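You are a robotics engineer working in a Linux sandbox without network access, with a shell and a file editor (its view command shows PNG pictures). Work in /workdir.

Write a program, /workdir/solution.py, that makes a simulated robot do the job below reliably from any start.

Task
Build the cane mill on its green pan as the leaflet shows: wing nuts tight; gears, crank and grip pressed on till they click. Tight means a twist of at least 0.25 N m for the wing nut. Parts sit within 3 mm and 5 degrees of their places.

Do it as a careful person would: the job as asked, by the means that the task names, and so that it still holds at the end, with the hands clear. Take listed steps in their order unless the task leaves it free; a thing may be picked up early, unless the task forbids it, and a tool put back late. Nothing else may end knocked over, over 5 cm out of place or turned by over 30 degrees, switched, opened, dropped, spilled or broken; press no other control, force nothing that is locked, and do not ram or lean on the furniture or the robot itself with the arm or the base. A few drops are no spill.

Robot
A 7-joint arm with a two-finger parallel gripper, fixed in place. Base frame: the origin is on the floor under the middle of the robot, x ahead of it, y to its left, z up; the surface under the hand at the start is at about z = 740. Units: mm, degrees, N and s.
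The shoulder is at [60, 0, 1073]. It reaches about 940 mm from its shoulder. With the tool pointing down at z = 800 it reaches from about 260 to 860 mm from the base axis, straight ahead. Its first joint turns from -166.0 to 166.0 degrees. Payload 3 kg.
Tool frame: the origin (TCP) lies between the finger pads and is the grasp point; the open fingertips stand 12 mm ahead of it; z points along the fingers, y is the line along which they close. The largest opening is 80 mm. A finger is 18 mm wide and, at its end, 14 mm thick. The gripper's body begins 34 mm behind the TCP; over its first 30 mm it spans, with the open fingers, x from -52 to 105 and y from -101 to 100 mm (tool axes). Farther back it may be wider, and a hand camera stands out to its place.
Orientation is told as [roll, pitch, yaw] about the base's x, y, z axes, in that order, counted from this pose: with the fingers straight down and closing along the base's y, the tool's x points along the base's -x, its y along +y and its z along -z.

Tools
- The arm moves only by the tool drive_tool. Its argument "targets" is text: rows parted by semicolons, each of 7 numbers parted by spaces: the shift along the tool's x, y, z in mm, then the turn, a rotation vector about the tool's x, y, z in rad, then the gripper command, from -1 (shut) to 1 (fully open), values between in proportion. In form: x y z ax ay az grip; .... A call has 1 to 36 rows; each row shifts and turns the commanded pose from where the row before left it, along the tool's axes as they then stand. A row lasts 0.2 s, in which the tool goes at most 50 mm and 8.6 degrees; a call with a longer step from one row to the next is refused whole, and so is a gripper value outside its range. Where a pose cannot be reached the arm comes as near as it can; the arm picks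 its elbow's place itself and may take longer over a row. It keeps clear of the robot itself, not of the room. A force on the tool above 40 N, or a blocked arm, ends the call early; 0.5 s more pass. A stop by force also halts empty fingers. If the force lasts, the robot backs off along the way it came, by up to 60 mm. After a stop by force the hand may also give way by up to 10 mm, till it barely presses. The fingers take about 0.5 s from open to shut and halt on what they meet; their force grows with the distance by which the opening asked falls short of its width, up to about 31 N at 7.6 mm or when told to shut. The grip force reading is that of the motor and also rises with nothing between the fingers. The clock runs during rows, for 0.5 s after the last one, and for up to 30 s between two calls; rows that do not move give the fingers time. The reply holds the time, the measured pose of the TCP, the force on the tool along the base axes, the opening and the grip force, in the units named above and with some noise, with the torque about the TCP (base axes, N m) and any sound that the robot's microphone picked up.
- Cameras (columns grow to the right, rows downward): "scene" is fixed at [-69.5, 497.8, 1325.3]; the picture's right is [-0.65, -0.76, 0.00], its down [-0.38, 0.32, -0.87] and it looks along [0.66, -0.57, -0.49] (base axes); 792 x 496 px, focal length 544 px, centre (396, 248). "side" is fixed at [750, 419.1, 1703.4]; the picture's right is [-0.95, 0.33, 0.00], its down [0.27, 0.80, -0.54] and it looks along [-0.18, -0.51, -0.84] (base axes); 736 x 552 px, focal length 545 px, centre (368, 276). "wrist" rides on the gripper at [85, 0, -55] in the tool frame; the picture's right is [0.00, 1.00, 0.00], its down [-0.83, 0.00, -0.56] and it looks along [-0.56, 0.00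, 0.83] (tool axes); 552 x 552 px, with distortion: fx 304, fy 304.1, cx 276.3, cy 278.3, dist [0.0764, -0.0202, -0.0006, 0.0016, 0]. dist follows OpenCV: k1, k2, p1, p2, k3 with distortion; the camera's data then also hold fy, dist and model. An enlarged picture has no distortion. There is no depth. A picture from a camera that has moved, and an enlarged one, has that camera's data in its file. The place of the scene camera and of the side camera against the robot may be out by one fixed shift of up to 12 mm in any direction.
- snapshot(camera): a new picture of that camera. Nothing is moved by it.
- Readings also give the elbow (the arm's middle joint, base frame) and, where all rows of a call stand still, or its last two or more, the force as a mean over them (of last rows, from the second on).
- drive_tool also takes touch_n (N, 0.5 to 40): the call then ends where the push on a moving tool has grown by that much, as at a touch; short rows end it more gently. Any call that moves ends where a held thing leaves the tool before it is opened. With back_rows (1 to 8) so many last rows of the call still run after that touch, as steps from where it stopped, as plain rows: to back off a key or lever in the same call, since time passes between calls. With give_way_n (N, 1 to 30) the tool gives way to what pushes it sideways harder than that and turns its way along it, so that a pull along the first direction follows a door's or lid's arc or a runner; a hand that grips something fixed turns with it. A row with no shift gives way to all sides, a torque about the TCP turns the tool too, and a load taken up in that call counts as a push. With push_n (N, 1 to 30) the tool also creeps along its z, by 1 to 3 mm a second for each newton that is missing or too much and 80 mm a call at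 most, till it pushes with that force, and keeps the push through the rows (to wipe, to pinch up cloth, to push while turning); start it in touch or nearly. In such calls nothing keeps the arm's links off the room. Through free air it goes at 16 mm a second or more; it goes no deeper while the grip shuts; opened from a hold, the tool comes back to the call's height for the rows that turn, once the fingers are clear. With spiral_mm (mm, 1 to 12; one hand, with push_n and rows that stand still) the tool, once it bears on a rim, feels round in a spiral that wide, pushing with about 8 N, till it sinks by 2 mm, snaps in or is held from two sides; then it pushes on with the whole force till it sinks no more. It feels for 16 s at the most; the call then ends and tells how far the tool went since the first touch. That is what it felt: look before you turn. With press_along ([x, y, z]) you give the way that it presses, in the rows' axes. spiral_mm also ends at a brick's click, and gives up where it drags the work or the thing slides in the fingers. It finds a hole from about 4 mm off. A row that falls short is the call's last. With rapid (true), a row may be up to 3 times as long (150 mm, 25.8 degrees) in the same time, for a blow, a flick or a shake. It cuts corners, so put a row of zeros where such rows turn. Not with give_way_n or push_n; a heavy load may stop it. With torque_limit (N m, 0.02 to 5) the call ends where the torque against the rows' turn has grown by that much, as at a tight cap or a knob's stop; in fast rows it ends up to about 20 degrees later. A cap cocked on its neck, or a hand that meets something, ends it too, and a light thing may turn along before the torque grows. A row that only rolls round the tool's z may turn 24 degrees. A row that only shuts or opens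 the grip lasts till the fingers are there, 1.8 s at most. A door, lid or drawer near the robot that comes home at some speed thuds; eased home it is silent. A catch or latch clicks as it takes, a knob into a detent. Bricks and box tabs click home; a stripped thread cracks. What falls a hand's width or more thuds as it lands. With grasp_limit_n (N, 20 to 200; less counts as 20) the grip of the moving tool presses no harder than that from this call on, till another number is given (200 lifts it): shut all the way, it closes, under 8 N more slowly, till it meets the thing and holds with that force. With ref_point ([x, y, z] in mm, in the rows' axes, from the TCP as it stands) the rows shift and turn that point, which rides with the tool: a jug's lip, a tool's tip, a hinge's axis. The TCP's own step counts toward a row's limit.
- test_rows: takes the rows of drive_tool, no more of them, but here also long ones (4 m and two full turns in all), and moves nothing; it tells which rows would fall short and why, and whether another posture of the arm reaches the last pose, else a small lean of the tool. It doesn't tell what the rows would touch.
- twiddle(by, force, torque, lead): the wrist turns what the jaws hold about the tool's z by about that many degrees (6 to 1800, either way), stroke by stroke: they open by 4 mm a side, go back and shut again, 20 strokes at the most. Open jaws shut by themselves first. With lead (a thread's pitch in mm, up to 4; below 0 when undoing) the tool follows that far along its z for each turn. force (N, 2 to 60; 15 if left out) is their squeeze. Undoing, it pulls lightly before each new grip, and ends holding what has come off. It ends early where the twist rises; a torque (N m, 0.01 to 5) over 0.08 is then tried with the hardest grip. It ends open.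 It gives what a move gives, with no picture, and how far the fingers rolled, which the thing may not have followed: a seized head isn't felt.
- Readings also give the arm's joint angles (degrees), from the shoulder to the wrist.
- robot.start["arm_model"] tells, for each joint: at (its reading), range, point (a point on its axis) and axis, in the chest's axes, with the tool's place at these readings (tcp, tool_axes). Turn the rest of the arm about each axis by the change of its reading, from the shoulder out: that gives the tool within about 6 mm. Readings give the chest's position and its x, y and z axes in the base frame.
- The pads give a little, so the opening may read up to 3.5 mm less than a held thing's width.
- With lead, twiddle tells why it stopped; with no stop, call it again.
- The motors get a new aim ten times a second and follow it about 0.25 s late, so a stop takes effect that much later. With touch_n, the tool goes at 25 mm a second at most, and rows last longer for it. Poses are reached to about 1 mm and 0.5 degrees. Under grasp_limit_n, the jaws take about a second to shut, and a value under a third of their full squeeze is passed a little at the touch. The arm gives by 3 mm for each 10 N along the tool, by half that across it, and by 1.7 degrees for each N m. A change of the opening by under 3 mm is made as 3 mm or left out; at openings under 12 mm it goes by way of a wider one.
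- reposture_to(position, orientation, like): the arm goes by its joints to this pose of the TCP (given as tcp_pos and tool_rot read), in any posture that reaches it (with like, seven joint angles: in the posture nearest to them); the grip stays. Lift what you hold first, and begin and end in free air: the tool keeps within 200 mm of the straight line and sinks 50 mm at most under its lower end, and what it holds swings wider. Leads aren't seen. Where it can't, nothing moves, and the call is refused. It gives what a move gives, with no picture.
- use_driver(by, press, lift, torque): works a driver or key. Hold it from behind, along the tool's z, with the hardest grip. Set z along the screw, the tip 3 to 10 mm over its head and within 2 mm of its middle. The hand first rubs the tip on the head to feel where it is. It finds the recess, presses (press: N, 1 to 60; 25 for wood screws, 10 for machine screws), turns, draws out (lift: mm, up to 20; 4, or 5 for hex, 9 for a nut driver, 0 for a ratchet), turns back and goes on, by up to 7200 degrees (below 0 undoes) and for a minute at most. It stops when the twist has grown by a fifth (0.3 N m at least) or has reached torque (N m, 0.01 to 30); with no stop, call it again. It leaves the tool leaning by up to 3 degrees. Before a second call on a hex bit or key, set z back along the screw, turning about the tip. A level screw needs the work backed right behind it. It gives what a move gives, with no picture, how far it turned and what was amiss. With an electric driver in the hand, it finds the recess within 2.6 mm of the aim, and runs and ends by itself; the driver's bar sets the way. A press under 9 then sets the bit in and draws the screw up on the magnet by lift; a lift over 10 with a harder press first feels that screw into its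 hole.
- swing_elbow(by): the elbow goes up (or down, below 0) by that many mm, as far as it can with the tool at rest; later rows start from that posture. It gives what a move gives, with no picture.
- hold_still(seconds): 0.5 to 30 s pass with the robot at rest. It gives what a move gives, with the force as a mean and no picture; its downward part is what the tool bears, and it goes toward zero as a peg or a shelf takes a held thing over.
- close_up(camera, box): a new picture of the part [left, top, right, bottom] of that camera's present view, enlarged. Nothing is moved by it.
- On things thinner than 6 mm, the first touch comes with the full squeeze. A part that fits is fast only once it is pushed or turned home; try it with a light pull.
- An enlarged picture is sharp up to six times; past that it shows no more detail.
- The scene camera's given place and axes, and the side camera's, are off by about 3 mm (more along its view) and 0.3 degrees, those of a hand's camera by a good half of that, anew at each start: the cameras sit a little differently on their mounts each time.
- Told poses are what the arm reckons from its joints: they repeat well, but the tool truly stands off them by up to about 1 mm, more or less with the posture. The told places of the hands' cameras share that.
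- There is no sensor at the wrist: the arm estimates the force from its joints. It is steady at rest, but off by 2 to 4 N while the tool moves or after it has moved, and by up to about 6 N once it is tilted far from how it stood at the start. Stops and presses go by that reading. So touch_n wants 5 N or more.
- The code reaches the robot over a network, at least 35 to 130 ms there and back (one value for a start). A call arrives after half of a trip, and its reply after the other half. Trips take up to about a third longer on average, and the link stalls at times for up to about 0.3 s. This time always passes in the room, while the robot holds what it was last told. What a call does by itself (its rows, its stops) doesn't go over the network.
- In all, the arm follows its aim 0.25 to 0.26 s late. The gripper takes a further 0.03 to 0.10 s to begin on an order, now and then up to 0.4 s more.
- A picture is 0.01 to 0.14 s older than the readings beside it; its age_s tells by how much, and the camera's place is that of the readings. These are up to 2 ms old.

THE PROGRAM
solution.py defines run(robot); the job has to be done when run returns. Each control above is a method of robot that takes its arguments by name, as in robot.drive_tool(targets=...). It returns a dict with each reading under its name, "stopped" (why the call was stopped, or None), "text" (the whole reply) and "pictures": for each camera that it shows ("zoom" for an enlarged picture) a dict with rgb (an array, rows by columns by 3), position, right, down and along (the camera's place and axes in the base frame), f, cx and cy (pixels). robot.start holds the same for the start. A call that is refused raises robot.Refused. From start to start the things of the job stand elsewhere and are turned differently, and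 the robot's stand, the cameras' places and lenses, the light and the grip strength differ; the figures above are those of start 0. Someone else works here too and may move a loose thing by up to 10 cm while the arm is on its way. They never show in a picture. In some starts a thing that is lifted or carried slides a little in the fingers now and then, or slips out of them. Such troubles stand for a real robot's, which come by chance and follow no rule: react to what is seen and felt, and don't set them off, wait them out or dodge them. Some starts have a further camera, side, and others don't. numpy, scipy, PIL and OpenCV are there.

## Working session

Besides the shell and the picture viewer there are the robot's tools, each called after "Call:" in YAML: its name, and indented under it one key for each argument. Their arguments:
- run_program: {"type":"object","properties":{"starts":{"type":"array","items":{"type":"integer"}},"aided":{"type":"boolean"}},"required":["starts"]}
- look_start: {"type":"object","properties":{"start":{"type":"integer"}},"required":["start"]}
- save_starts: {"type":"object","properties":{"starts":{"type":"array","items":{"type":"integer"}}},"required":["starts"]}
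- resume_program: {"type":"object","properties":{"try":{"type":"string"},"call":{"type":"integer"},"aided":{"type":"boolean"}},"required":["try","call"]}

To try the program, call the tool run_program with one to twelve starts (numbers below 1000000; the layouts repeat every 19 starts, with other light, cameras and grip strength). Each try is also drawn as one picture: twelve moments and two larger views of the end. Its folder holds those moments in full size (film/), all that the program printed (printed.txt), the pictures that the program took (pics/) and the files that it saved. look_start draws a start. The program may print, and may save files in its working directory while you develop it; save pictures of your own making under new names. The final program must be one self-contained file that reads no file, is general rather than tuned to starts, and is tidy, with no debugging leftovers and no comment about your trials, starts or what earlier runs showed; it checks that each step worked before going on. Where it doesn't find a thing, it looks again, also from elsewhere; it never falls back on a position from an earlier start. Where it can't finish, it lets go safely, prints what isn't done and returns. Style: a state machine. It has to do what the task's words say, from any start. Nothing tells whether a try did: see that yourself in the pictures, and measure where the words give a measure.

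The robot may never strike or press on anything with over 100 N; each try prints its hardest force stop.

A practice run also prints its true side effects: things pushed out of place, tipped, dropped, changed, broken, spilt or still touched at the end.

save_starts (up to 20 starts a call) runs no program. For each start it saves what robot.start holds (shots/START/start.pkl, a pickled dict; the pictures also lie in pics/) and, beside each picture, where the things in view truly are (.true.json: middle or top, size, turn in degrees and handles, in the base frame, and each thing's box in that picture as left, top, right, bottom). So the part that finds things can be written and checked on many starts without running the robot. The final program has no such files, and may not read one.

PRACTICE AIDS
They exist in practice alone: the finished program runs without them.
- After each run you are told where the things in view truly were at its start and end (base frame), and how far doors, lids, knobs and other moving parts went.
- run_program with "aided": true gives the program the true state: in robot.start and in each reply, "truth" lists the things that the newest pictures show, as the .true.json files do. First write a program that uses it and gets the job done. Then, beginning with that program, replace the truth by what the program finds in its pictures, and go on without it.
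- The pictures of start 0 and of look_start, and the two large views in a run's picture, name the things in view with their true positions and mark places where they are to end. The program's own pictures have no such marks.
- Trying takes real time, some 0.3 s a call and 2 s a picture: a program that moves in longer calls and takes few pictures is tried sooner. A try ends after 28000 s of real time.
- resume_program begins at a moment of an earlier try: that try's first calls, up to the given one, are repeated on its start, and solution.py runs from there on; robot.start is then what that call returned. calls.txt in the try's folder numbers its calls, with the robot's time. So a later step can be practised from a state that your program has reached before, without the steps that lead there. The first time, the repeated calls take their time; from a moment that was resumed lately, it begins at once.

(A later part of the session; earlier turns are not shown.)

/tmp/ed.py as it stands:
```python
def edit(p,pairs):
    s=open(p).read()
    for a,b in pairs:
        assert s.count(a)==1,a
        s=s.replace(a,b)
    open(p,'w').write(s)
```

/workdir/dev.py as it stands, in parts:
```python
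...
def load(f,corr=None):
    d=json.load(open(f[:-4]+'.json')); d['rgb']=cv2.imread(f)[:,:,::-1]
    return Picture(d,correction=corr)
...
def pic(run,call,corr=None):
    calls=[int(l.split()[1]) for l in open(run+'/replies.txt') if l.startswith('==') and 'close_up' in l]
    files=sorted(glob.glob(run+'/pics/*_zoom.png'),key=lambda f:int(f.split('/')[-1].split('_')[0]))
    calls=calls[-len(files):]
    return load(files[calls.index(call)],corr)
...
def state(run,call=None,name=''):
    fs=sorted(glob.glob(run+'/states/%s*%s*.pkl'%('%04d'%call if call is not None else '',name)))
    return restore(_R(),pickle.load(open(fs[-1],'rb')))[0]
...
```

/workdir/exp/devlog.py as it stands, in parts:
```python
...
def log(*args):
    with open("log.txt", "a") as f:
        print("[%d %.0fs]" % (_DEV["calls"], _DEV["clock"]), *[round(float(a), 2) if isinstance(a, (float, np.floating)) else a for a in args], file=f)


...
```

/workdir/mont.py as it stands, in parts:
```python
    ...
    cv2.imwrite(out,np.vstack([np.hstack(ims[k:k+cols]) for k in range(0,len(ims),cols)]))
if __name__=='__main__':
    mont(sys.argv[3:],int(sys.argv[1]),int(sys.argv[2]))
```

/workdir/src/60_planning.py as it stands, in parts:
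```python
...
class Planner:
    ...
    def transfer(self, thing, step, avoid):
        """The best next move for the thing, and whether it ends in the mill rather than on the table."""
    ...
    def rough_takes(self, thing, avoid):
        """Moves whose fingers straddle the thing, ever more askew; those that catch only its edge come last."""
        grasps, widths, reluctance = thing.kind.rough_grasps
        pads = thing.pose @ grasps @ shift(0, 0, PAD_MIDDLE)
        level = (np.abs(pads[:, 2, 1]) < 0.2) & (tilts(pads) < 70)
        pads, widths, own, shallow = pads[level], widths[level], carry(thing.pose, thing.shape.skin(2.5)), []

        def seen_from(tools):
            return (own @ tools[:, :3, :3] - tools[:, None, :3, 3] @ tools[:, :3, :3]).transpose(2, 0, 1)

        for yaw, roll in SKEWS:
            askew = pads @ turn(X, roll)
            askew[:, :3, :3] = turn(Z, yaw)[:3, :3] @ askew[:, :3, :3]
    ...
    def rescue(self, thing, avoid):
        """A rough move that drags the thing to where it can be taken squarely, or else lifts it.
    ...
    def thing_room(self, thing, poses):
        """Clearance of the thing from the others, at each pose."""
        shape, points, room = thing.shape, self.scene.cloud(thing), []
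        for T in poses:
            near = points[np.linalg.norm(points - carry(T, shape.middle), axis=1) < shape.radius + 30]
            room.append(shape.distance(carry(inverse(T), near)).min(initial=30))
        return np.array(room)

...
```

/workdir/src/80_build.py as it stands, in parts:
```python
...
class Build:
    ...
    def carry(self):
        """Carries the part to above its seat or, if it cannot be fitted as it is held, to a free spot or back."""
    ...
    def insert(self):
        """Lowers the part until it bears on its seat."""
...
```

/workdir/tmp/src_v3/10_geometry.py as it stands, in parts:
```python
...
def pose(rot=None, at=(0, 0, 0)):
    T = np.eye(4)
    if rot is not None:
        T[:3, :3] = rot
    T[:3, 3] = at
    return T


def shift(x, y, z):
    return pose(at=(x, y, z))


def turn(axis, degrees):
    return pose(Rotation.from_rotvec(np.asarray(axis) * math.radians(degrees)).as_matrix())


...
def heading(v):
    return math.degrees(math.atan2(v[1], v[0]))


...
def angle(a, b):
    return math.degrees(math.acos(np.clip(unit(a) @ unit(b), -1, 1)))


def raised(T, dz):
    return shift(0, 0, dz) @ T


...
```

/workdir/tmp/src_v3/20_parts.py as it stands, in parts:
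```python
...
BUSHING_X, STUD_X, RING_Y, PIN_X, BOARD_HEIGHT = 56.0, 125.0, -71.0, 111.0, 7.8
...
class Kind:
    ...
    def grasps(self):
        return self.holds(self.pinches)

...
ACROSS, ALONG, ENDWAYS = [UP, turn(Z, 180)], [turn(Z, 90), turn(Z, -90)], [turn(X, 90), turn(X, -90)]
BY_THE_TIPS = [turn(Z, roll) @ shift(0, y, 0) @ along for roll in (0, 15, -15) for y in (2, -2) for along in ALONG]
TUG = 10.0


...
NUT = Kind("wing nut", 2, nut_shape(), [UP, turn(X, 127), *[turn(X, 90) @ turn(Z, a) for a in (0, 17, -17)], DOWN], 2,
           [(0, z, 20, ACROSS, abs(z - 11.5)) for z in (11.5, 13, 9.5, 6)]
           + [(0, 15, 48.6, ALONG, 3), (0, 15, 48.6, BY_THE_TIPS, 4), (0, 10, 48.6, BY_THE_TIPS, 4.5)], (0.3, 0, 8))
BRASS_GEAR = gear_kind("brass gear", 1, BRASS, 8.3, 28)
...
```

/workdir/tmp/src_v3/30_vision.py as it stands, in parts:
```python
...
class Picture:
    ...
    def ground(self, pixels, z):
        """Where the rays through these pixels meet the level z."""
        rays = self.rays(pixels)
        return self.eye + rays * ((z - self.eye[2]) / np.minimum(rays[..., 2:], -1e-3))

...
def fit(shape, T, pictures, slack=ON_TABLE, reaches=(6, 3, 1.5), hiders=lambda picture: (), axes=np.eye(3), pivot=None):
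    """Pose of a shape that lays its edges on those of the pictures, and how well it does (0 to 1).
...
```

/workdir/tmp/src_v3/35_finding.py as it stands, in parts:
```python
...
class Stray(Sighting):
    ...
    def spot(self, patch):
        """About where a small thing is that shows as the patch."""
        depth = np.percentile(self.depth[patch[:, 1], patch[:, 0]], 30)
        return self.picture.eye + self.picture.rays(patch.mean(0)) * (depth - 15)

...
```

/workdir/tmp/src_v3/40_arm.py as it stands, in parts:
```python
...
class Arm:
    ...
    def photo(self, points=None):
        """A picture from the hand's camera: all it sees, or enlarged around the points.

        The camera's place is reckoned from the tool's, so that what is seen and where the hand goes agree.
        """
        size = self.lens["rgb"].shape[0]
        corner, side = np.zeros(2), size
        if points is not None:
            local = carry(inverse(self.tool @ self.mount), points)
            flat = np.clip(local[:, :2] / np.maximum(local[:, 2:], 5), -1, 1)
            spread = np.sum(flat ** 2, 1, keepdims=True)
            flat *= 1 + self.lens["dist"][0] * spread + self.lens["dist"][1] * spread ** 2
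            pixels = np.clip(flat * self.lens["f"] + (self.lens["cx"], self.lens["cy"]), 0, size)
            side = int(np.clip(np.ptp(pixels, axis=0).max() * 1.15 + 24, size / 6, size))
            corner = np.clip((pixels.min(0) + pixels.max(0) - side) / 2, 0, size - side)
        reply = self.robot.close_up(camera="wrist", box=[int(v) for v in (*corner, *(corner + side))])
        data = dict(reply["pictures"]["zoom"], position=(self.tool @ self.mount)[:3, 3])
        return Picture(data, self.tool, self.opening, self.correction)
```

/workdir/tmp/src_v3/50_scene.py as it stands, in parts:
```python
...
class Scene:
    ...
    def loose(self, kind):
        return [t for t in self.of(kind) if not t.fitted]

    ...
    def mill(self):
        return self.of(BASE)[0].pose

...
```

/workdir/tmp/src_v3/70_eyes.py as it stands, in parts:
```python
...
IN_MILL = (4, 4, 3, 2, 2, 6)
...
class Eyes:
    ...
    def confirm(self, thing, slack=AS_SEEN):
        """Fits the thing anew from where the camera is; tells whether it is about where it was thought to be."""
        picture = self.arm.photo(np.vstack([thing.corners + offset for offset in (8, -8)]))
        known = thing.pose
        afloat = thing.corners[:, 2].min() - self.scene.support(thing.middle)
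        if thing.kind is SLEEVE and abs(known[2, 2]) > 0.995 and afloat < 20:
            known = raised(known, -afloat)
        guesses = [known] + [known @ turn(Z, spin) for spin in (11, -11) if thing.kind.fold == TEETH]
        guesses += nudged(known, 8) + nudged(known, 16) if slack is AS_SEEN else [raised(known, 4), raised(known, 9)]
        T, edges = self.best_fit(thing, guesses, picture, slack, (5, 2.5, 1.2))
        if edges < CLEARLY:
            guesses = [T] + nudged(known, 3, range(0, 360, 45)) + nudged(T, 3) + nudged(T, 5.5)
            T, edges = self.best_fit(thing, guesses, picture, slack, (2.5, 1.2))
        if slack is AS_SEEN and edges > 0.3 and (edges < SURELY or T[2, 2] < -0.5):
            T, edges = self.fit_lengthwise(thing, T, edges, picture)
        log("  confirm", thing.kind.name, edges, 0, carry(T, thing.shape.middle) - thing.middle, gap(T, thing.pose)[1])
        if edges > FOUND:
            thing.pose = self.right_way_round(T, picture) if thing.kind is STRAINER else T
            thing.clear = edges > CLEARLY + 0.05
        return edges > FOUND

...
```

```bash
cd /workdir && ls runs/060_start230/states | grep choose | tr '\n' ' '; grep -n "STATE choose wing" runs/060_start230/log.txt; cat > /tmp/n2.py <<'EOF'
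import sys; sys.path.insert(0,'/tmp'); from c import *
import re
call=int(re.findall(r'\[(\d+) \d+s\] STATE choose wing',open('runs/060_start230/log.txt').read())[-1])
def make():
    b=state('runs/060_start230',call,'choose'); return b,b.scene.loose(NUT)[0]
if __name__=='__main__':
    b,t=make(); sc=b.scene
    run='runs/059_start230'
    calls=[int(l.split()[0]) for l in open(run+'/calls.txt') if 'close_up' in l]
    files=sorted(glob.glob(run+'/pics/*_zoom.png'),key=lambda f:int(f.split('/')[-1].split('_')[0]))
    P=lambda c:load(files[calls.index(c)],b.arm.correction)
    for c in (423,443,471,510,555,572,600,636,658,680):
        p=P(c); spot=p.ground(np.array(p.rgb.shape[:2][::-1])/2,750)
        T,e=max((fit(NUT.shape,shift(*spot[:2],sc.floor)@turn(Z,y)@r,[p],(20,20,3,10,10,20),(5,3,1.5)) for y in range(0,360,20) for r in NUT.rests[1:5]),key=lambda f:f[1])
        print(c,round(e,2),carry(T,NUT.shape.middle),'lean',round(angle(T[:3,2],Z)),'x heading',round(heading(T[:,0])),'x up',round(T[2,0],2))
    for c in (716,718):
        p=P(c)
        for side in (1,-1):
            seat=sc.mill@shift(side*STUD_X,0,155.7+8.5)
            if seat[1,3]<0: print(c,[round(fit(NUT.shape,seat@turn(Z,s),[p],IN_MILL,(5,2.5,1.2))[1],2) for s in range(0,180,10)])
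EOF
python3 /tmp/n2.py
```

```text
0048_choose.pkl 0084_choose.pkl 0102_choose.pkl 0131_choose.pkl 0157_choose.pkl 0184_choose.pkl 0210_choose.pkl 0235_choose.pkl 0264_choose.pkl 0295_choose.pkl 0323_choose.pkl 0429_choose.pkl 0547_choose.pkl 0585_choose.pkl 0623_choose.pkl 0656_choose.pkl 0682_choose.pkl 0715_choose.pkl 0743_choose.pkl 289:[323 486s] STATE choose wing nut
331:[429 638s] STATE choose wing nut
423 0.83 [721.73  76.92 748.48] lean 91 x heading -121 x up -0.29
443 0.81 [721.34  75.56 748.57] lean 90 x heading -121 x up -0.32
471 0.84 [722.34  76.34 748.83] lean 91 x heading -120 x up -0.28
510 0.83 [721.23  -9.14 748.43] lean 91 x heading -122 x up -0.29
555 0.83 [720.8  -10.73 748.47] lean 90 x heading -122 x up -0.31
572 0.82 [713.11  31.17 748.49] lean 90 x heading -88 x up -0.32
600 0.8 [717.14  -4.5  748.91] lean 90 x heading -50 x up -0.3
636 0.83 [723.01 -10.25 748.78] lean 90 x heading -19 x up -0.31
658 0.29 [715.85  12.62 748.26] lean 124 x heading -46 x up -0.02
680 0.21 [713.79  -4.61 748.39] lean 132 x heading -124 x up -0.06
716 [0.45, 0.43, 0.41, 0.4, 0.44, 0.5, 0.88, 0.56, 0.54, 0.5, 0.49, 0.48, 0.51, 0.44, 0.38, 0.41, 0.42, 0.44]
718 [0.49, 0.47, 0.43, 0.44, 0.5, 0.85, 0.86, 0.86, 0.54, 0.52, 0.48, 0.5, 0.55, 0.5, 0.45, 0.42, 0.44, 0.48]
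```

```bash
cd /workdir && cat > /tmp/n3.py <<'EOF'
from n2 import *
rng=np.random.default_rng(2)
b,t=make(); sc,pl=b.scene,b.planner
print('grasps',len(NUT.grasps[0]),collections.Counter(NUT.grasps[1]))
cases=[(rng.uniform(665,765),rng.uniform(-120,120),rng.uniform(0,360),[1,3,4][k%3]) for k in range(36)]
ok=n=0
for x,y,yaw,r in cases[int(sys.argv[1])::2]:
    t.pose=shift(x,y,sc.floor)@turn(Z,yaw)@NUT.rests[r]
    if pl.thing_room(t,t.pose[None])[0]<1: continue
    t0=time.time(); m,inm=pl.transfer(t,b.step,[]); how='transfer'
    if not m: m=pl.rescue(t,[]); how='rescue'
    n+=1; ok+=bool(m)
    print(round(x),round(y),round(yaw)%180,'rest',r,(how,m.width,round(m.span),m.drag is not None,round(m.cost,1)) if m else None,'%.0fs'%(time.time()-t0),flush=True)
print('ok',ok,'of',n)
EOF
(python3 /tmp/n3.py 0 > tmp/r0.txt & python3 /tmp/n3.py 1 > tmp/r1.txt; wait); paste tmp/r0.txt tmp/r1.txt | sed 's/np.float64//g'
```

```text
grasps 1632 Counter({(48.6): 1248, (20.0): 384})	grasps 1632 Counter({(48.6): 1248, (20.0): 384})
708 41 152 rest 3 ('rescue', (48.6), 49, False, (8.4)) 11s	674 24 82 rest 3 ('rescue', (48.6), 48, False, (8.4)) 12s
697 102 170 rest 4 None 2s	728 112 66 rest 4 ('rescue', (48.6), 48, False, (8.5)) 3s
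685 92 65 rest 3 ('rescue', (48.6), 48, False, (6.8)) 3s	716 94 99 rest 3 ('rescue', (48.6), 46, True, (7.6)) 3s
704 114 33 rest 1 ('rescue', (48.6), 48, True, (7.0)) 3s	734 -94 38 rest 1 ('rescue', (48.6), 49, True, (5.9)) 3s
675 -12 176 rest 3 None 2s	750 35 146 rest 4 None 2s
717 -118 53 rest 4 ('transfer', (48.6), 49, False, (10.2)) 0s	709 94 41 rest 3 ('rescue', (48.6), 48, False, (8.1)) 3s
ok 4 of 6	711 95 121 rest 4 ('rescue', (48.6), 48, True, (7.7)) 2s
	716 112 82 rest 3 ('rescue', (48.6), 48, True, (6.7)) 3s
	695 103 102 rest 1 ('transfer', (48.6), 49, False, (23.5)) 0s
	748 -94 21 rest 4 None 2s
	670 -26 132 rest 3 None 2s
	761 -106 75 rest 4 ('transfer', (48.6), 49, False, (10.2)) 0s
	ok 9 of 12
```

```bash
cd /workdir && python3 - <<'EOF'
import sys; sys.path.insert(0,'/tmp')
from ed import edit
edit('src/20_parts.py',[
("""           [(0, z, 20, ACROSS, abs(z - 11.5)) for z in (11.5, 13, 9.5, 6)]
""","""           [(0, z, 20, ACROSS, abs(z - 11.5)) for z in (11.5, 13, 9.5, 6)] + [(0, 6.6, 13, BY_THE_FACES, 5)]
"""),
("TUG = 10.0\n","BY_THE_FACES = [shift(0, y, 0) @ endways for y in (2, -2) for endways in ENDWAYS]\nTUG = 10.0\n")])
edit('src/60_planning.py',[("level = (np.abs(pads[:, 2, 1]) < 0.2) &","level = (np.abs(pads[:, 2, 1]) < (0.65 if thing.kind is NUT else 0.2)) &")])
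edit('src/70_eyes.py',[("""[raised(known, 4), raised(known, 9)]
""","""[raised(known, 4), raised(known, 9)]
        guesses += [known @ turn(Z, spin) for spin in range(10, 180, 10) if thing.kind is NUT and slack is IN_MILL]
""")])
EOF
sed -i 's/^rng=/b0=None\nrng=/; s/^print(.grasps/sc.things=[x for x in sc.things if x.kind is not CRANK]\nprint('"'"'grasps/' /tmp/n3.py
(python3 /tmp/n3.py 0 > tmp/r0.txt & python3 /tmp/n3.py 1 > tmp/r1.txt; wait); paste tmp/r0.txt tmp/r1.txt | sed 's/np.float64//g'
```

```text
grasps 1640 Counter({(48.6): 1248, (20.0): 384, (13.0): 8})	grasps 1640 Counter({(48.6): 1248, (20.0): 384, (13.0): 8})
691 -48 113 rest 1 ('rescue', (48.6), 49, True, (2.6)) 9s	674 24 82 rest 3 ('rescue', (13.0), 50, True, (2.2)) 13s
684 -107 99 rest 4 ('rescue', (48.6), 48, False, (7.0)) 7s	731 15 54 rest 1 ('transfer', (48.6), 49, False, (17.8)) 0s
708 41 152 rest 3 ('transfer', (13.0), 13, False, (16.1)) 0s	728 112 66 rest 4 ('rescue', (48.6), 48, False, (8.5)) 7s
704 -75 125 rest 1 ('rescue', (13.0), 23, True, (2.6)) 4s	716 94 99 rest 3 ('rescue', (13.0), 30, False, (2.8)) 2s
697 102 170 rest 4 None 6s	734 -94 38 rest 1 ('rescue', (13.0), 23, True, (2.2)) 4s
685 92 65 rest 3 ('rescue', (13.0), 16, True, (2.7)) 1s	750 35 146 rest 4 None 6s
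717 22 130 rest 1 ('rescue', (48.6), 49, True, (3.4)) 1s	709 94 41 rest 3 ('transfer', (13.0), 13, False, (15.7)) 0s
748 0 69 rest 4 ('transfer', (48.6), 49, False, (9.9)) 0s	699 5 78 rest 1 ('rescue', (48.6), 49, True, (7.0)) 9s
675 -111 73 rest 3 ('rescue', (13.0), 45, True, (2.7)) 3s	711 95 121 rest 4 ('transfer', (13.0), 13, False, (17.2)) 0s
704 114 33 rest 1 ('rescue', (13.0), 50, True, (2.1)) 8s	742 -22 71 rest 3 ('transfer', (48.6), 49, False, (9.2)) 0s
682 -77 37 rest 4 None 6s	676 -115 120 rest 1 ('rescue', (48.6), 49, False, (3.4)) 1s
675 -12 176 rest 3 ('transfer', (13.0), 13, False, (15.7)) 0s	727 1 157 rest 4 ('transfer', (13.0), 13, False, (15.7)) 0s
740 18 42 rest 1 ('rescue', (48.6), 50, True, (6.6)) 8s	716 112 82 rest 3 ('rescue', (13.0), 16, False, (2.8)) 1s
734 13 15 rest 4 ('transfer', (13.0), 13, False, (15.8)) 0s	695 103 102 rest 1 ('transfer', (48.6), 49, False, (23.5)) 0s
666 -49 4 rest 3 None 6s	748 -94 21 rest 4 ('transfer', (13.0), 13, False, (17.1)) 0s
763 -13 115 rest 1 ('transfer', (48.6), 49, False, (23.5)) 0s	670 -26 132 rest 3 ('rescue', (13.0), 31, True, (1.7)) 2s
717 -118 53 rest 4 ('transfer', (48.6), 49, False, (10.2)) 0s	686 -14 109 rest 1 ('rescue', (48.6), 49, True, (6.8)) 9s
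726 -51 147 rest 3 None 6s	761 -106 75 rest 4 ('transfer', (48.6), 49, False, (10.2)) 0s
ok 14 of 18	ok 17 of 18
```

```bash
cd /workdir && ls src runs | tail -40 && wc -l src/*.py && cat /tmp/x223.py && cat resume.sh build.sh final.py
```

```text
053_start185
053_start188
053_start189
053_start192
053_start199
053_start201
053_start204
054_start180
055_start189
056_start184
057_start184
058_start184
059_start222
059_start223
059_start224
059_start225
059_start226
059_start227
059_start228
059_start229
059_start230
059_start231
059_start232
059_start234
060_start223
060_start230
061_start223

src:
10_geometry.py
15_hand.py
20_parts.py
30_vision.py
35_finding.py
40_arm.py
50_scene.py
55_steps.py
60_planning.py
70_eyes.py
80_build.py
   217 src/10_geometry.py
    68 src/15_hand.py
   219 src/20_parts.py
   186 src/30_vision.py
   192 src/35_finding.py
   178 src/40_arm.py
    87 src/50_scene.py
    39 src/55_steps.py
   599 src/60_planning.py
   456 src/70_eyes.py
   570 src/80_build.py
  2811 total


def experiment(b, s):
    b.arm._read(b.arm.robot.start)
    b.arm.asked = b.arm.opening
    if _DEV["calls"] > 600:
        g = b.scene.loose(GRIP)[0]
        g.pose = np.array(GRIP_POSE)
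    b.run(s)
GRIP_POSE = [[0.01329, 0.93016, 0.36693, 868.1369], [-0.03349, 0.36717, -0.92955, -486.11706], [-0.99935, 7e-05, 0.03603, 752.851], [0.0, 0.0, 0.0, 1.0]]
#!/bin/bash
# usage: resume.sh states/file.pkl [extra.py]: builds a solution that goes on from that state
cd /workdir
python3 - "$1" > /tmp/resume_tail.py <<'P'
import sys,base64,zlib
print("\n\n_STATE=%r\ndef run(robot):\n    import zlib,base64\n    b,s=restore(Counted(robot),_pickle.loads(zlib.decompress(base64.b64decode(_STATE))))\n    (globals().get('experiment') or Build.run)(b,s)"%base64.b64encode(zlib.compress(open(sys.argv[1],'rb').read())))
P
./build.sh exp/devlog.py $2 /tmp/resume_tail.py
#!/bin/bash
# usage: build.sh [extra file]  -> solution.py
cd /workdir; cat src/*.py $@ > solution.py; python3 -m py_compile solution.py
"""Writes solution.py from src/ without the development hooks."""
import glob, re, ast, py_compile, builtins
s = "".join(open(f).read() for f in sorted(glob.glob("/workdir/src/*.py")))
s = "".join(l for l in s.splitlines(True) if not re.match(r"\s*(log|checkpoint)\(", l))
for a, b in [("    def run(self, state=None):\n        state, faults = state or self.find_mill, 0\n",
              "    def run(self):\n        state, faults = self.find_mill, 0\n")]:
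    assert s.count(a) == 1
    s = s.replace(a, b)
s += "\n\ndef run(robot):\n    Build(robot).run()\n"
open("/workdir/solution.py", "w").write(s)
py_compile.compile("/workdir/solution.py", doraise=True)
tree = ast.parse(s)
loads = {n.id for n in ast.walk(tree) if isinstance(n, ast.Name) and isinstance(n.ctx, ast.Load)} | {n.attr for n in ast.walk(tree) if isinstance(n, ast.Attribute) and isinstance(n.ctx, ast.Load)}
defined = set(dir(builtins))
for n in ast.walk(tree):
    if isinstance(n, (ast.FunctionDef, ast.ClassDef)):
        defined.add(n.name)
        if n.name not in loads and not n.name.startswith("__") and n.name != "run": print("unused def", n.name)
    if isinstance(n, ast.Name) and isinstance(n.ctx, ast.Store):
        defined.add(n.id)
        if n.id not in loads and n.id != "_": print("unused name", n.id, n.lineno)
    if isinstance(n, ast.arg): defined.add(n.arg)
    if isinstance(n, ast.alias): defined.add(n.asname or n.name)
    if isinstance(n, ast.ExceptHandler) and n.name: defined.add(n.name)
    if isinstance(n, ast.Attribute) and isinstance(n.ctx, ast.Store) and n.attr not in loads: print("unused attr", n.attr, n.lineno)
    if isinstance(n, ast.FunctionDef):
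        used = {m.id for m in ast.walk(n) if isinstance(m, ast.Name) and isinstance(m.ctx, ast.Load)}
        for m in ast.walk(n):
            if isinstance(m, ast.Name) and isinstance(m.ctx, ast.Store) and m.id not in used and m.id != "_": print("unused local", n.name, m.id, m.lineno)
        for a in n.args.args:
            if a.arg not in used and a.arg != "self": print("unused arg", n.name, a.arg)
for n in ast.walk(tree):
    if isinstance(n, ast.Name) and n.id not in defined: print("undefined", n.id, n.lineno)
for i, l in enumerate(s.splitlines(), 1):
    if len(l) > 120: print("long", i)
print(len(s.splitlines()), "lines")
```

```bash
cd /workdir && cat src/80_build.py
```

```text
# ---------------------------------------------------------------- the job

OUTLOOKS = (0, -44, 44, -22, 22, -88, 88, -66, 66, -10, 10)
MOST_TRIES = 18
ERRAND_TRIES = 6
MOST_STROKES = 24
MOST_SEARCHES = 3
MOST_FAULTS = 5
MOST_SECONDS = 3600
GIVE = 0.3
PITCH = 1.5
TIGHT = 0.7
IN_LINE = 0.8


class Build:
    """The job as a state machine: each state is a method that returns the next one."""

    def __init__(self, robot):
        self.arm, self.scene = Arm(robot), Scene()
        self.planner = Planner(self.arm, self.scene)
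        self.eyes = Eyes(self.arm, self.scene, self.planner)
        self.steps, self.avoid, self.outlooks = leaflet_steps(), [], list(OUTLOOKS)
        self.step = self.errand = self.quarry = self.thing = self.move = self.origin = self.place = self.in_mill = None
        self.misses, self.stalls, self.fast, self.jolted = 0, 0, False, False

    def run(self, state=None):
        state, faults = state or self.find_mill, 0
        while state:
            log("STATE", state.__name__, self.step.kind.name if self.step else "")
            checkpoint(self, state)
            try:
                state = state()
            except (self.arm.robot.Refused, ArithmeticError, LookupError, ValueError, cv2.error) as fault:
                log("  FAULT", __import__("traceback").format_exc())
                print(f"Trouble in {state.__name__}: {fault}")
                faults += 1
                state = self.take_stock if faults < MOST_FAULTS else self.give_up if faults == MOST_FAULTS else None

    @property
    def to_do(self):
        return [step for step in self.steps if not step.thing]

    def holds(self):
        return self.arm.opening > 2.5 and "left the tool" not in (self.arm.stopped or "")

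    def holding(self, place):
        """The tool pose that brings the held part to a place."""
        return place @ inverse(self.scene.in_hand)

    def offset(self, thing, step):
        """How far the thing is beside and above its seat, and how much it leans."""
        T = inverse(self.scene.mill @ step.seat) @ thing.pose
        T = max((T @ flip for flip in thing.kind.flips), key=lambda T: T[2, 2])
        return np.linalg.norm(T[:2, 3]), T[2, 3], angle(T[:3, 2], Z)

    def let_go(self):
        """Opens the fingers as far as there is room, and backs the hand away."""
        arm, thing = self.arm, self.thing
        arm.grip(self.planner.opening(arm.tool, arm.posture, arm.opening + 1, thing))
        self.scene.held = None
        arm.line(arm.aim @ shift(0, 0, -BACK_OFF), 80)

    # ---- getting to know the table

    def find_mill(self):
        while self.outlooks:
            if self.eyes.station(self.outlooks.pop(0), 380, 470, 12) and self.eyes.find_base():
                return self.survey
        return self.give_up

    def survey(self):
        eyes, ahead = self.eyes, heading(self.scene.mill[:, 1])
        for azimuth in (0, -20, 20):
            if eyes.station(ahead + azimuth, 380, 450, -15) and eyes.find_leaflet(ahead):
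                break
        eyes.search(KINDS)
        log("missing", [k.name for k in self.scene.missing()])
        if not any(eyes.calibrate() > FOUND for _ in range(2)):
            return self.look_anew
        log("calibrated", unscrew(self.arm.correction) * (1, 1, 1, 573, 573, 573), self.scene.mill[:3, 3])
        return self.begin_step

    def look_anew(self):
        """The views of the base do not agree: rises, forgets what was seen, and seeks the mill from elsewhere."""
        if not self.eyes.station(heading(self.scene.mill[:, 1]), 380, 470, 12):
            return self.give_up
        self.scene.clear()
        self.arm.correction = np.eye(4)
        return self.find_mill

    def begin_step(self):
        """Takes up the next step, unless a later step's part has to be moved before the mill shuts it in."""
        if self.jolted:
            return self.review
        if not self.to_do:
            return self.finish
        self.step, self.errand, self.avoid = self.to_do[0], None, []
        for thing, step in self.planner.shut_in(self.to_do).items():
            if step.kind is not self.step.kind and step.tries < ERRAND_TRIES:
                self.step, self.errand = step, thing
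                return self.choose
        return self.locate_seat

    def locate_seat(self):
        """Looks at the shaft, and at the gear to mesh with, if the step's part has such."""
        step, scene = self.step, self.scene
        if step.kind is STEEL_GEAR:
            brass = scene.of(BRASS_GEAR)[0]
            self.eyes.inspect(brass, IN_MILL)
            twist = wrap(heading((inverse(scene.mill) @ brass.pose)[:, 0]), 360 / TEETH)
            step.seat[:3, :3] = turn(Z, -twist / 2)[:3, :3]
        if step.shaft:
            carrier, tip = step.shaft[0].thing, step.shaft[1]
            self.eyes.inspect(carrier, IN_MILL)
            log("  shaft", carry(inverse(scene.mill) @ carrier.pose, tip)[:2] - step.seat[:2, 3])
            step.seat[:2, 3] = carry(inverse(scene.mill) @ carrier.pose, tip)[:2]
        return self.choose

    def search(self):
        """Finds the things that were lost from sight; the step's part may have fallen into its place."""
        scene, step = self.scene, self.step
        seat = scene.mill @ step.seat
        if any(kind is step.kind and np.linalg.norm((spot - seat[:3, 3])[:2]) < 60 for kind, spot in scene.lost):
            thing = Thing(step.kind, raised(seat, step.stop))
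            if not self.errand and self.eyes.inspect(thing, IN_MILL) and thing.clear:
                scene.things.append(thing)
                self.thing, self.place, self.misses = thing, seat, 0
                return self.check
        print("Looking again for: " + (", ".join(kind.name for kind, _ in scene.lost) or step.kind.name))
        self.eyes.search([step.kind] + [kind for kind, _ in scene.lost])
        log("missing", [k.name for k in self.scene.missing()])
        step.searches += not scene.loose(step.kind)
        if step.searches == MOST_SEARCHES:
            step.tries = MOST_TRIES
        return self.begin_step if self.errand or self.jolted else self.choose

    def review(self):
        """After a fall or a knock, makes sure that the parts which only stand in the mill are still there."""
        self.jolted = False
        covered = any(thing.fitted for thing in self.scene.of(BRIDGE))
        for step in self.steps:
            if step.thing and (step.kind is STRAINER or not covered):
                if not self.eyes.inspect(step.thing, IN_MILL):
                    self.scene.forget(step.thing)
                    step.thing = None
        return self.begin_step

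    # ---- taking a part

    def choose(self):
        """Picks a part for the step, sees how it lies now, and plans how to take it."""
        step, scene = self.step, self.scene
        step.tries, self.quarry = step.tries + 1, None
        if self.arm.reply["clock"] > MOST_SECONDS:
            return self.give_up
        if step.tries > (ERRAND_TRIES if self.errand else MOST_TRIES):
            return self.begin_step if self.errand else self.give_up
        if scene.lost or not scene.loose(step.kind):
            return self.search
        things = sorted(scene.loose(step.kind), key=lambda t: abs(np.linalg.norm(t.middle[:2]) - 480))
        for self.thing in [self.errand] if self.errand else things:
            seen = self.eyes.inspect(self.thing)
            self.eyes.scan()
            if not scene.lost and (self.avoid or not seen or not self.thing.clear):
                if not self.eyes.scrutinise(self.thing) and not seen:
                    scene.forget(self.thing)
            if scene.lost:
                return self.search
            self.move, self.in_mill = ((self.planner.detour(self.thing, step, self.avoid), False) if self.errand
                                       else self.planner.transfer(self.thing, step, self.avoid))
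            if self.move:
                log("  move", self.move.cost, self.in_mill, "grasp at", self.move.grasp[:3, 3], "w", self.move.width, "tilt", tilts((self.thing.pose @ self.move.grasp)[None]), "at", self.thing.middle)
                return self.approach
        return self.improvise

    def improvise(self):
        """The part cannot be taken squarely: plans a rough move, or to rake it in, move a neighbour or nudge it."""
        scene, thing = self.scene, self.thing
        self.move, self.in_mill = self.planner.rescue(thing, self.avoid), False
        if self.move:
            log("  rescue", "grasp at", self.move.grasp[:3, 3], "span", self.move.span, "tilt", tilts((thing.pose @ self.move.grasp)[None]), "drag", None if self.move.drag is None else self.move.drag[:3, 3], self.move.loose)
            return self.approach
        far = np.linalg.norm(thing.middle[:2]) > FAR
        rakes = [bar for bar in scene.loose(BRIDGE) + scene.of(RACK) if far and bar is not thing]
        for rake in rakes:
            self.move = self.eyes.inspect(rake) and self.planner.raking_move(thing, rake, self.avoid)
            if self.move:
                log("  rake", rake.kind.name, "grasp at", self.move.grasp[:3, 3], "tilt", tilts((rake.pose @ self.move.grasp)[None]))
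                self.thing, self.quarry = rake, thing
                return self.approach
        others = [(step, other) for step in self.to_do for other in scene.loose(step.kind)
                  if other is not thing and step.tries < ERRAND_TRIES]
        gaps = [100 * step.tries if other in rakes else
                thing.shape.distance(carry(inverse(thing.pose), other.marks)).min() / (1 + far) + 30 * step.tries
                for step, other in others]
        if min(gaps, default=np.inf) < 160:
            (self.step, self.errand), self.avoid = others[np.argmin(gaps)], []
            return self.choose
        self.move = scene.support(thing.middle) == scene.floor and self.planner.nudging_move(thing, self.avoid)
        if self.move:
            log("  shove", "from", self.move.grasp[:3, 3], "tilt", tilts((thing.pose @ self.move.grasp)[None]), "by", self.move.drag[:3, 3])
            return self.approach
        self.avoid = []
        return self.begin_step

    def approach(self):
        """Brings the hand before the part and makes sure that it still lies there."""
        arm, thing, move = self.arm, self.thing, self.move
        planned = thing.pose
        take = planned @ move.grasp
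        if not self.planner.travel(take @ shift(0, 0, -STAND_OFF), move.posture):
            self.avoid.append(move.grasp)
            return self.choose
        arm.grip(self.planner.opening(take, move.posture, move.span, thing) if move.span else 0)
        if not self.eyes.confirm(thing):
            self.avoid.append(move.grasp)
            return self.choose
        if not thing.kind.fold:
            thing.pose = thing.pose @ turn(Z, heading((inverse(thing.pose) @ planned)[:, 0]))
        distance, degrees = gap(take, thing.pose @ move.grasp)
        if distance > 5 or degrees > 8:
            return self.choose
        return self.grasp if move.span else self.nudge

    def nudge(self):
        """Sets the shut fingers down on or behind the part, and moves it along slowly."""
        arm, thing, move = self.arm, self.thing, self.move
        start = thing.pose @ move.grasp
        arm.line(raised(start, 3), 20, touch_n=9)
        if not arm.stopped and arm.line(start, 5, touch_n=12):
            log("  nudging", arm.stopped, arm.force, (arm.tool - start)[:3, 3])
            arm.line(move.drag @ raised(arm.aim, -1), 20, touch_n=15)
            thing.pose = pose(at=(arm.tool - start)[:3, 3] * (0.5, 0.5, 0)) @ thing.pose
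        log("  shoved", arm.stopped, arm.force, (arm.tool - start)[:3, 3])
        self.avoid.append(move.grasp)
        arm.line(arm.aim @ shift(0, 0, -STAND_OFF), 60)
        return self.choose

    def grasp(self):
        arm, thing, move = self.arm, self.thing, self.move
        take = thing.pose @ move.grasp
        arm.line(take @ shift(0, 0, -45), 100)
        arm.line(take @ shift(0, 0, -5), 25, touch_n=9)
        for _ in range(2):
            if gap(arm.tool, take)[0] > 1.5:
                arm.line(take, 8, touch_n=9)
        log("  at grasp", arm.stopped, unscrew(inverse(take) @ arm.tool)[:3], arm.force)
        if gap(arm.tool, take)[0] < 3:
            arm.grip(move.span + 1 if move.loose else 0)
            log("  width", arm.opening, move.width, arm.reply["grip_force"], arm.force)
            if move.width - 5.5 < arm.opening < move.span + 3:
                thing.pose = thing.pose @ move.slew
                self.scene.held, self.scene.in_hand = thing, inverse(arm.tool) @ thing.pose
                self.origin = thing.pose, arm.posture
                return self.lift if move.drag is None else self.drag
        self.avoid.append(move.grasp)
        arm.grip(self.planner.opening(arm.tool, arm.posture, move.span, thing))
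        arm.line(arm.aim @ shift(0, 0, -STAND_OFF), 80)
        return self.choose

    def drag(self):
        arm = self.arm
        arm.line(self.move.drag @ raised(arm.aim, 1), 25, touch_n=15)
        log("  dragged", arm.stopped, arm.force)
        return self.leave

    def lift(self):
        arm, step = self.arm, self.step
        beside, above, _ = self.offset(self.thing, step)
        lifted = arm.line(raised(arm.aim, LIFT + (max(0, step.entry - above) if beside < 6 else 0)), 25, touch_n=18)
        if not self.holds():
            return self.recover
        if not lifted and arm.stopped:
            self.avoid.append(self.move.grasp)
            self.let_go()
            return self.choose
        if self.eyes.check_held() < CLEARLY + 0.05 and step.detours < 2:
            self.in_mill = False
        self.misses = self.stalls = 0
        return self.rake if self.quarry else self.carry

    def rake(self):
        """Pushes the distant part toward the robot with the side of the bar in the hand."""
        arm, bar, quarry = self.arm, self.thing, self.quarry
        sweep = self.planner.sweep(quarry, bar, self.origin[0], inverse(self.scene.in_hand)[None], np.r_[arm.opening])
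        if sweep and self.planner.travel(raised(sweep.tools[0], STAND_OFF), sweep.posture) and self.holds():
            if arm.line(sweep.tools[0], 25, touch_n=8):
                arm.drive(sweep.tools, touch_n=15)
                quarry.pose = sweep.outcome
            log("  raked", arm.stopped, arm.force, len(sweep.tools), sweep.outcome[:3, 3])
            arm.line(raised(arm.aim, STAND_OFF), 60)
        if not self.holds():
            return self.recover
        self.eyes.check_held()
        for step in self.to_do:
            if step.kind is bar.kind:
                self.step, self.errand, self.quarry = step, bar, None
        return self.carry

    def recover(self):
        """The part has left the fingers: lets it come to rest, and marks where to look for it."""
        arm, scene, thing = self.arm, self.scene, self.thing
        thing.pose, scene.held = arm.tool @ scene.in_hand, None
        log("  LOST", arm.stopped, arm.opening, thing.middle)
        print(f"The {thing.kind.name} slipped from the fingers.")
        self.jolted = scene.near_mill(thing.middle)
        scene.forget(thing)
        arm.stay(10)
        arm.line(arm.aim @ shift(0, 0, -BACK_OFF), 80)
        return self.search

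    # ---- bringing it to its place

    def carry(self):
        """Carries the part to above its seat or, if it cannot be fitted as it is held, to a free spot or back."""
        step = self.step
        found = self.in_mill and self.stalls < 2 and self.planner.destination(step, True)
        self.in_mill = bool(found)
        found = found or not self.quarry and self.stalls < 4 and self.planner.destination(step, False)
        found = found or self.stalls < 6 and self.origin
        if not found:
            self.place = raised(self.thing.pose, self.scene.floor - self.thing.corners[:, 2].min())
            return self.set_down
        self.place, posture = found
        above = raised(self.place, HOVER)
        if self.in_mill:
            above = pose(at=self.scene.mill[:3, 0] * step.aside + step.entry * Z) @ above
        may_swing = angle(self.thing.pose[:3, 2], above[:3, 2]) > 30
        arrived = self.planner.travel(self.holding(above), posture, lambda: not may_swing or self.eyes.held_as_before())
        log("  carried", arrived, self.in_mill, "tilt", tilts(self.arm.tool[None]), self.arm.opening, self.arm.stopped)
        if not self.holds():
            return self.recover
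        if not arrived:
            self.stalls += 1
            self.eyes.check_held()
            return self.carry
        return self.align if self.in_mill else self.set_down

    def set_down(self):
        """Lays the part on the table, to take it anew."""
        arm, scene, thing = self.arm, self.scene, self.thing
        self.eyes.check_held()
        clear = carry(self.place, thing.shape.corners)[:, 2].min() - scene.floor
        arm.line(self.holding(raised(self.place, 12 - min(clear, 0))), 60)
        arm.line(self.holding(raised(self.place, -clear - 3 if clear < 5 else 1)), 15, touch_n=6)
        log("  set down", str(arm.stopped)[:18], carry(arm.tool @ scene.in_hand, thing.shape.corners)[:, 2].min() - scene.floor, arm.force)
        return self.leave

    def leave(self):
        """Lets go of the part on the table."""
        scene, thing = self.scene, self.thing
        if not self.holds():
            return self.recover
        thing.pose = raised(thing.kind.settled(self.arm.tool @ scene.in_hand), scene.floor)
        self.let_go()
        self.step.detours += 1
        self.avoid = []
        return self.watch

    def watch(self):
        """Sees how the part has come to rest, and shuns a way of laying it down that has not worked."""
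        scene, step, thing = self.scene, self.step, self.thing
        spot, lean = thing.middle, angle(thing.pose[:3, 2], Z)
        if not self.eyes.inspect(thing):
            scene.forget(thing)
            self.eyes.search([thing.kind])
        as_meant = any(np.linalg.norm(t.middle - spot) < 130 and abs(angle(t.pose[:3, 2], Z) - lean) < 20
                       for t in scene.loose(thing.kind))
        log("  watched", as_meant, step.stage, lean, [angle(t.pose[:3, 2], Z) for t in scene.loose(thing.kind)])
        if step.stage is not None and not as_meant:
            step.letdowns.append(step.stage)
            step.stages = None
        step.stage = None
        return self.begin_step if self.errand else self.choose

    def align(self):
        """Measures the part in the fingers and sets it right over its seat."""
        arm, step = self.arm, self.step
        before = self.scene.in_hand
        self.eyes.check_held()
        if not self.holds():
            return self.recover
        distance, degrees = gap(self.holding(self.place), self.place @ inverse(before))
        if distance > 4 or degrees > 5:
            arm.line(self.holding(raised(self.place, step.entry + HOVER)), 60)
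            return self.carry
        arm.sounds = ""
        arm.line(self.holding(raised(self.place, step.entry + HOVER - 4)), 40)
        arm.line(self.holding(raised(self.place, step.entry + 5)), 40)
        arm.stay()
        log("  hover", arm.force, unscrew(inverse(arm.aim) @ arm.tool)[:3])
        return self.insert

    def insert(self):
        """Lowers the part until it bears on its seat."""
        arm, step, thing = self.arm, self.step, self.thing
        thing.pose = arm.tool @ self.scene.in_hand
        goal = step.drop or step.stop - 5
        arm.line(raised(arm.aim, goal - self.offset(thing, step)[1]), 20, touch_n=10)
        if not self.holds():
            return self.recover
        self.eyes.check_held()
        log("  inserted", str(arm.stopped)[:18], *self.offset(thing, step), arm.force, arm.torque, arm.sounds.split())
        if self.offset(thing, step)[1] > step.stop + step.drop + 2.5:
            return self.free_part
        return self.press if step.shoulder and not arm.clicked else self.release

    def free_part(self):
        """The part has stopped short: tries again, feeling for the way in or turning a gear, then takes it anew."""
        arm, step = self.arm, self.step
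        self.misses += 1
        above = self.offset(self.thing, step)[1]
        on_teeth = step.kind is STEEL_GEAR and above < 13
        if on_teeth:
            step.seat = step.seat @ turn(Z, 120 / TEETH)
        elif self.misses in (2, 4):
            arm.stay(8, push_n=10, spiral_mm=4, press_along=(-arm.aim[2, :3]).tolist())
            log("  spiral", arm.stopped)
            return self.insert if self.holds() else self.recover
        arm.line(raised(arm.aim, step.entry + HOVER - above), 40)
        if not self.holds():
            return self.recover
        self.in_mill = self.misses < 5
        return self.align if self.in_mill and not on_teeth else self.carry

    def press(self):
        """Presses the part on, ever harder, until it clicks, and eases off."""
        arm = self.arm
        for force in (18, 23, 27, 30):
            if not arm.clicked:
                arm.stay(8, push_n=force, press_along=(-arm.aim[2, :3]).tolist())
                log("  pressed", force, str(arm.stopped)[:40], arm.clicked, arm.force, (arm.tool @ self.scene.in_hand)[2, 3] - self.place[2, 3])
        arm.line(raised(arm.aim, GIVE * max(0, arm.force[2])), 15)
        log("  eased", arm.force)
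        return self.release

    def release(self):
        """Lets go of the part in the mill."""
        arm, step = self.arm, self.step
        self.let_go()
        self.fast = bool(step.shoulder) and arm.clicked
        self.thing.pose = raised(self.place, 0 if self.fast else step.stop)
        self.misses = 0
        return self.check

    def check(self):
        """Sees whether the part sits in its place, and whether it is still to be fastened."""
        step, thing = self.step, self.thing
        seen = step.kind is not STRAINER and self.eyes.confirm(thing, IN_MILL) or self.eyes.inspect(thing, IN_MILL)
        beside, above, lean = self.offset(thing, step)
        log("  check", seen, beside, above, lean, self.fast)
        if not self.fast:
            if not seen:
                self.scene.forget(thing)
                return self.search
            if beside > 3.5 or above > step.stop + 3.5 or lean > 5:
                return self.choose
            if step.kind is NUT or step.shoulder:
                self.misses += 1
                return self.choose if self.misses > 2 else self.tamp if step.shoulder else self.thread
        thing.fitted, step.thing, self.fast = True, thing, False
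        return self.true_up if step.kind is GRIP else self.begin_step

    # ---- fastening it

    def reach_over(self, point, yaws, opening):
        """Takes the hand, pointing down, to above a point in the mill; gives its pose at the point, or None."""
        tools = np.array([tool_pose(point, yaw) for yaw in yaws])
        cost, postures = self.planner.rate(tools, np.full(len(tools), opening - 8), self.thing,
                                           [lambda t: shift(0, 0, BACK_OFF) @ t])
        best = cost.argmin()
        if np.isfinite(cost[best]) and self.planner.travel(raised(tools[best], BACK_OFF + 10), postures[best]):
            self.arm.grip(opening)
            return tools[best]
        return None

    def tamp(self):
        """Pushes the part home with the fingertips."""
        arm, (opening, height) = self.arm, self.step.shoulder
        point = self.thing.pose[:3, 3] * (1, 1, 0) + (self.place[2, 3] + height + 12) * Z
        tool = self.reach_over(point, heading(self.scene.mill[:, 0]) + np.arange(0, 360, 30), opening)
        if tool is not None:
            arm.sounds = ""
            arm.line(raised(tool, 10), 80)
            arm.line(raised(tool, -13), 8, touch_n=36)
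            self.fast = arm.clicked
            log("  tamped", arm.stopped, self.fast, arm.force, arm.tool[2, 3] - tool[2, 3])
            arm.line(raised(tool, BACK_OFF), 80)
        return self.check

    def thread(self):
        """Turns the nut down stroke by stroke, looking at it after each, until it is tight on the bridge."""
        arm, nut = self.arm, self.thing
        tool = self.reach_over(nut.pose[:3, 3] + 15 * Z, heading(nut.pose[:, 0]) + np.array([0, 180]), 58)
        if tool is None:
            return self.give_up
        self.eyes.confirm(nut, IN_MILL)
        for _ in range(MOST_STROKES):
            back = wrap(heading(arm.tool[:, 0]) - heading(nut.pose[:, 0]), 180)
            wrist = math.degrees(arm.posture[6]) + back
            arm.roll(back - 180 * math.floor((wrist + 195) / 180) + 0.01, 23)
            arm.line(tool_pose(nut.pose[:3, 3] + 15 * Z, heading(-arm.tool[:, 0])), 50)
            arm.grip(0)
            before, stroke = arm.tool, min(300, 108 - math.degrees(arm.posture[6]))
            arm.roll(stroke, 12, PITCH * stroke / 360, torque_limit=TIGHT)
            tight = "torque" in (arm.stopped or "")
            turned = heading(arm.tool[:, 0]) - heading(before[:, 0])
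            arm.grip(58)
            guess = about(nut.pose[:3, 3], turn(Z, turned)) @ raised(nut.pose, arm.tool[2, 3] - before[2, 3])
            guesses = [guess @ turn(Z, slip) for slip in (0, 15, 30, 45, 70)]
            picture = arm.photo(carry(guess, nut.shape.corners))
            nut.pose = self.eyes.best_fit(nut, guesses, picture, ON_THREAD, (3, 1.5, 1))[0]
            log("  stroke", stroke, tight, self.eyes.best_fit(nut, guesses, picture, ON_THREAD, (3, 1.5, 1))[1], self.offset(nut, self.step)[1])
            self.fast = tight and self.offset(nut, self.step)[1] < 2
            if self.fast:
                break
        arm.line(raised(arm.aim, BACK_OFF), 100)
        return self.check

    def true_up(self):
        """Turns the crank into line with the mill by pinching its grip, going beyond to make up for the play."""
        arm, grip, mill, aim = self.arm, self.thing, self.scene.mill, None
        for _ in range(5):
            x, y, z = carry(inverse(mill), grip.pose[:3, 3])
            log("  true", x, y, aim)
            if not IN_LINE < abs(y) < 30:
                break
            aim = -np.sign(y) if aim is None or aim * y > 0 else np.clip(aim - y, -5, 5)
            tool = self.reach_over(carry(mill, (x, aim, z + 50)), heading(mill[:, 0]) + np.array([0, 180]), OPEN)
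            if tool is None:
                break
            if arm.line(tool, 25, touch_n=9):
                arm.grip(0)
                arm.grip(OPEN)
            arm.line(raised(tool, BACK_OFF), 80)
            grip.pose = pose(at=-y * mill[:3, 1]) @ grip.pose
            if not self.eyes.confirm(grip, IN_MILL):
                break
        return self.begin_step

    # ---- ending

    def take_stock(self):
        """Goes on after a refused call or a failed reckoning."""
        if self.scene.held:
            self.stalls += 1
            return self.carry
        self.arm.line(raised(self.arm.aim, BACK_OFF), 40, touch_n=10)
        return self.begin_step if self.step else self.survey if self.scene.of(BASE) else self.find_mill

    def finish(self):
        self.eyes.station(heading(self.scene.mill[:, 1]), 380, 470, 12)
        self.arm.grip(OPEN)
        print("Not done: " + ", ".join(step.kind.name for step in self.to_do) if self.to_do else "Done.")

    def give_up(self):
        """Lays down what the hand holds, and ends."""
        arm = self.arm
        if self.scene.held:
            thing = self.scene.held
            thing.pose = arm.tool @ self.scene.in_hand
            arm.line(raised(arm.aim, self.scene.floor - thing.corners[:, 2].min()), 25, touch_n=6)
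            self.let_go()
        if self.scene.of(BASE):
            return self.finish
        print("Not done: the mill's base was not found.")
        return None
```

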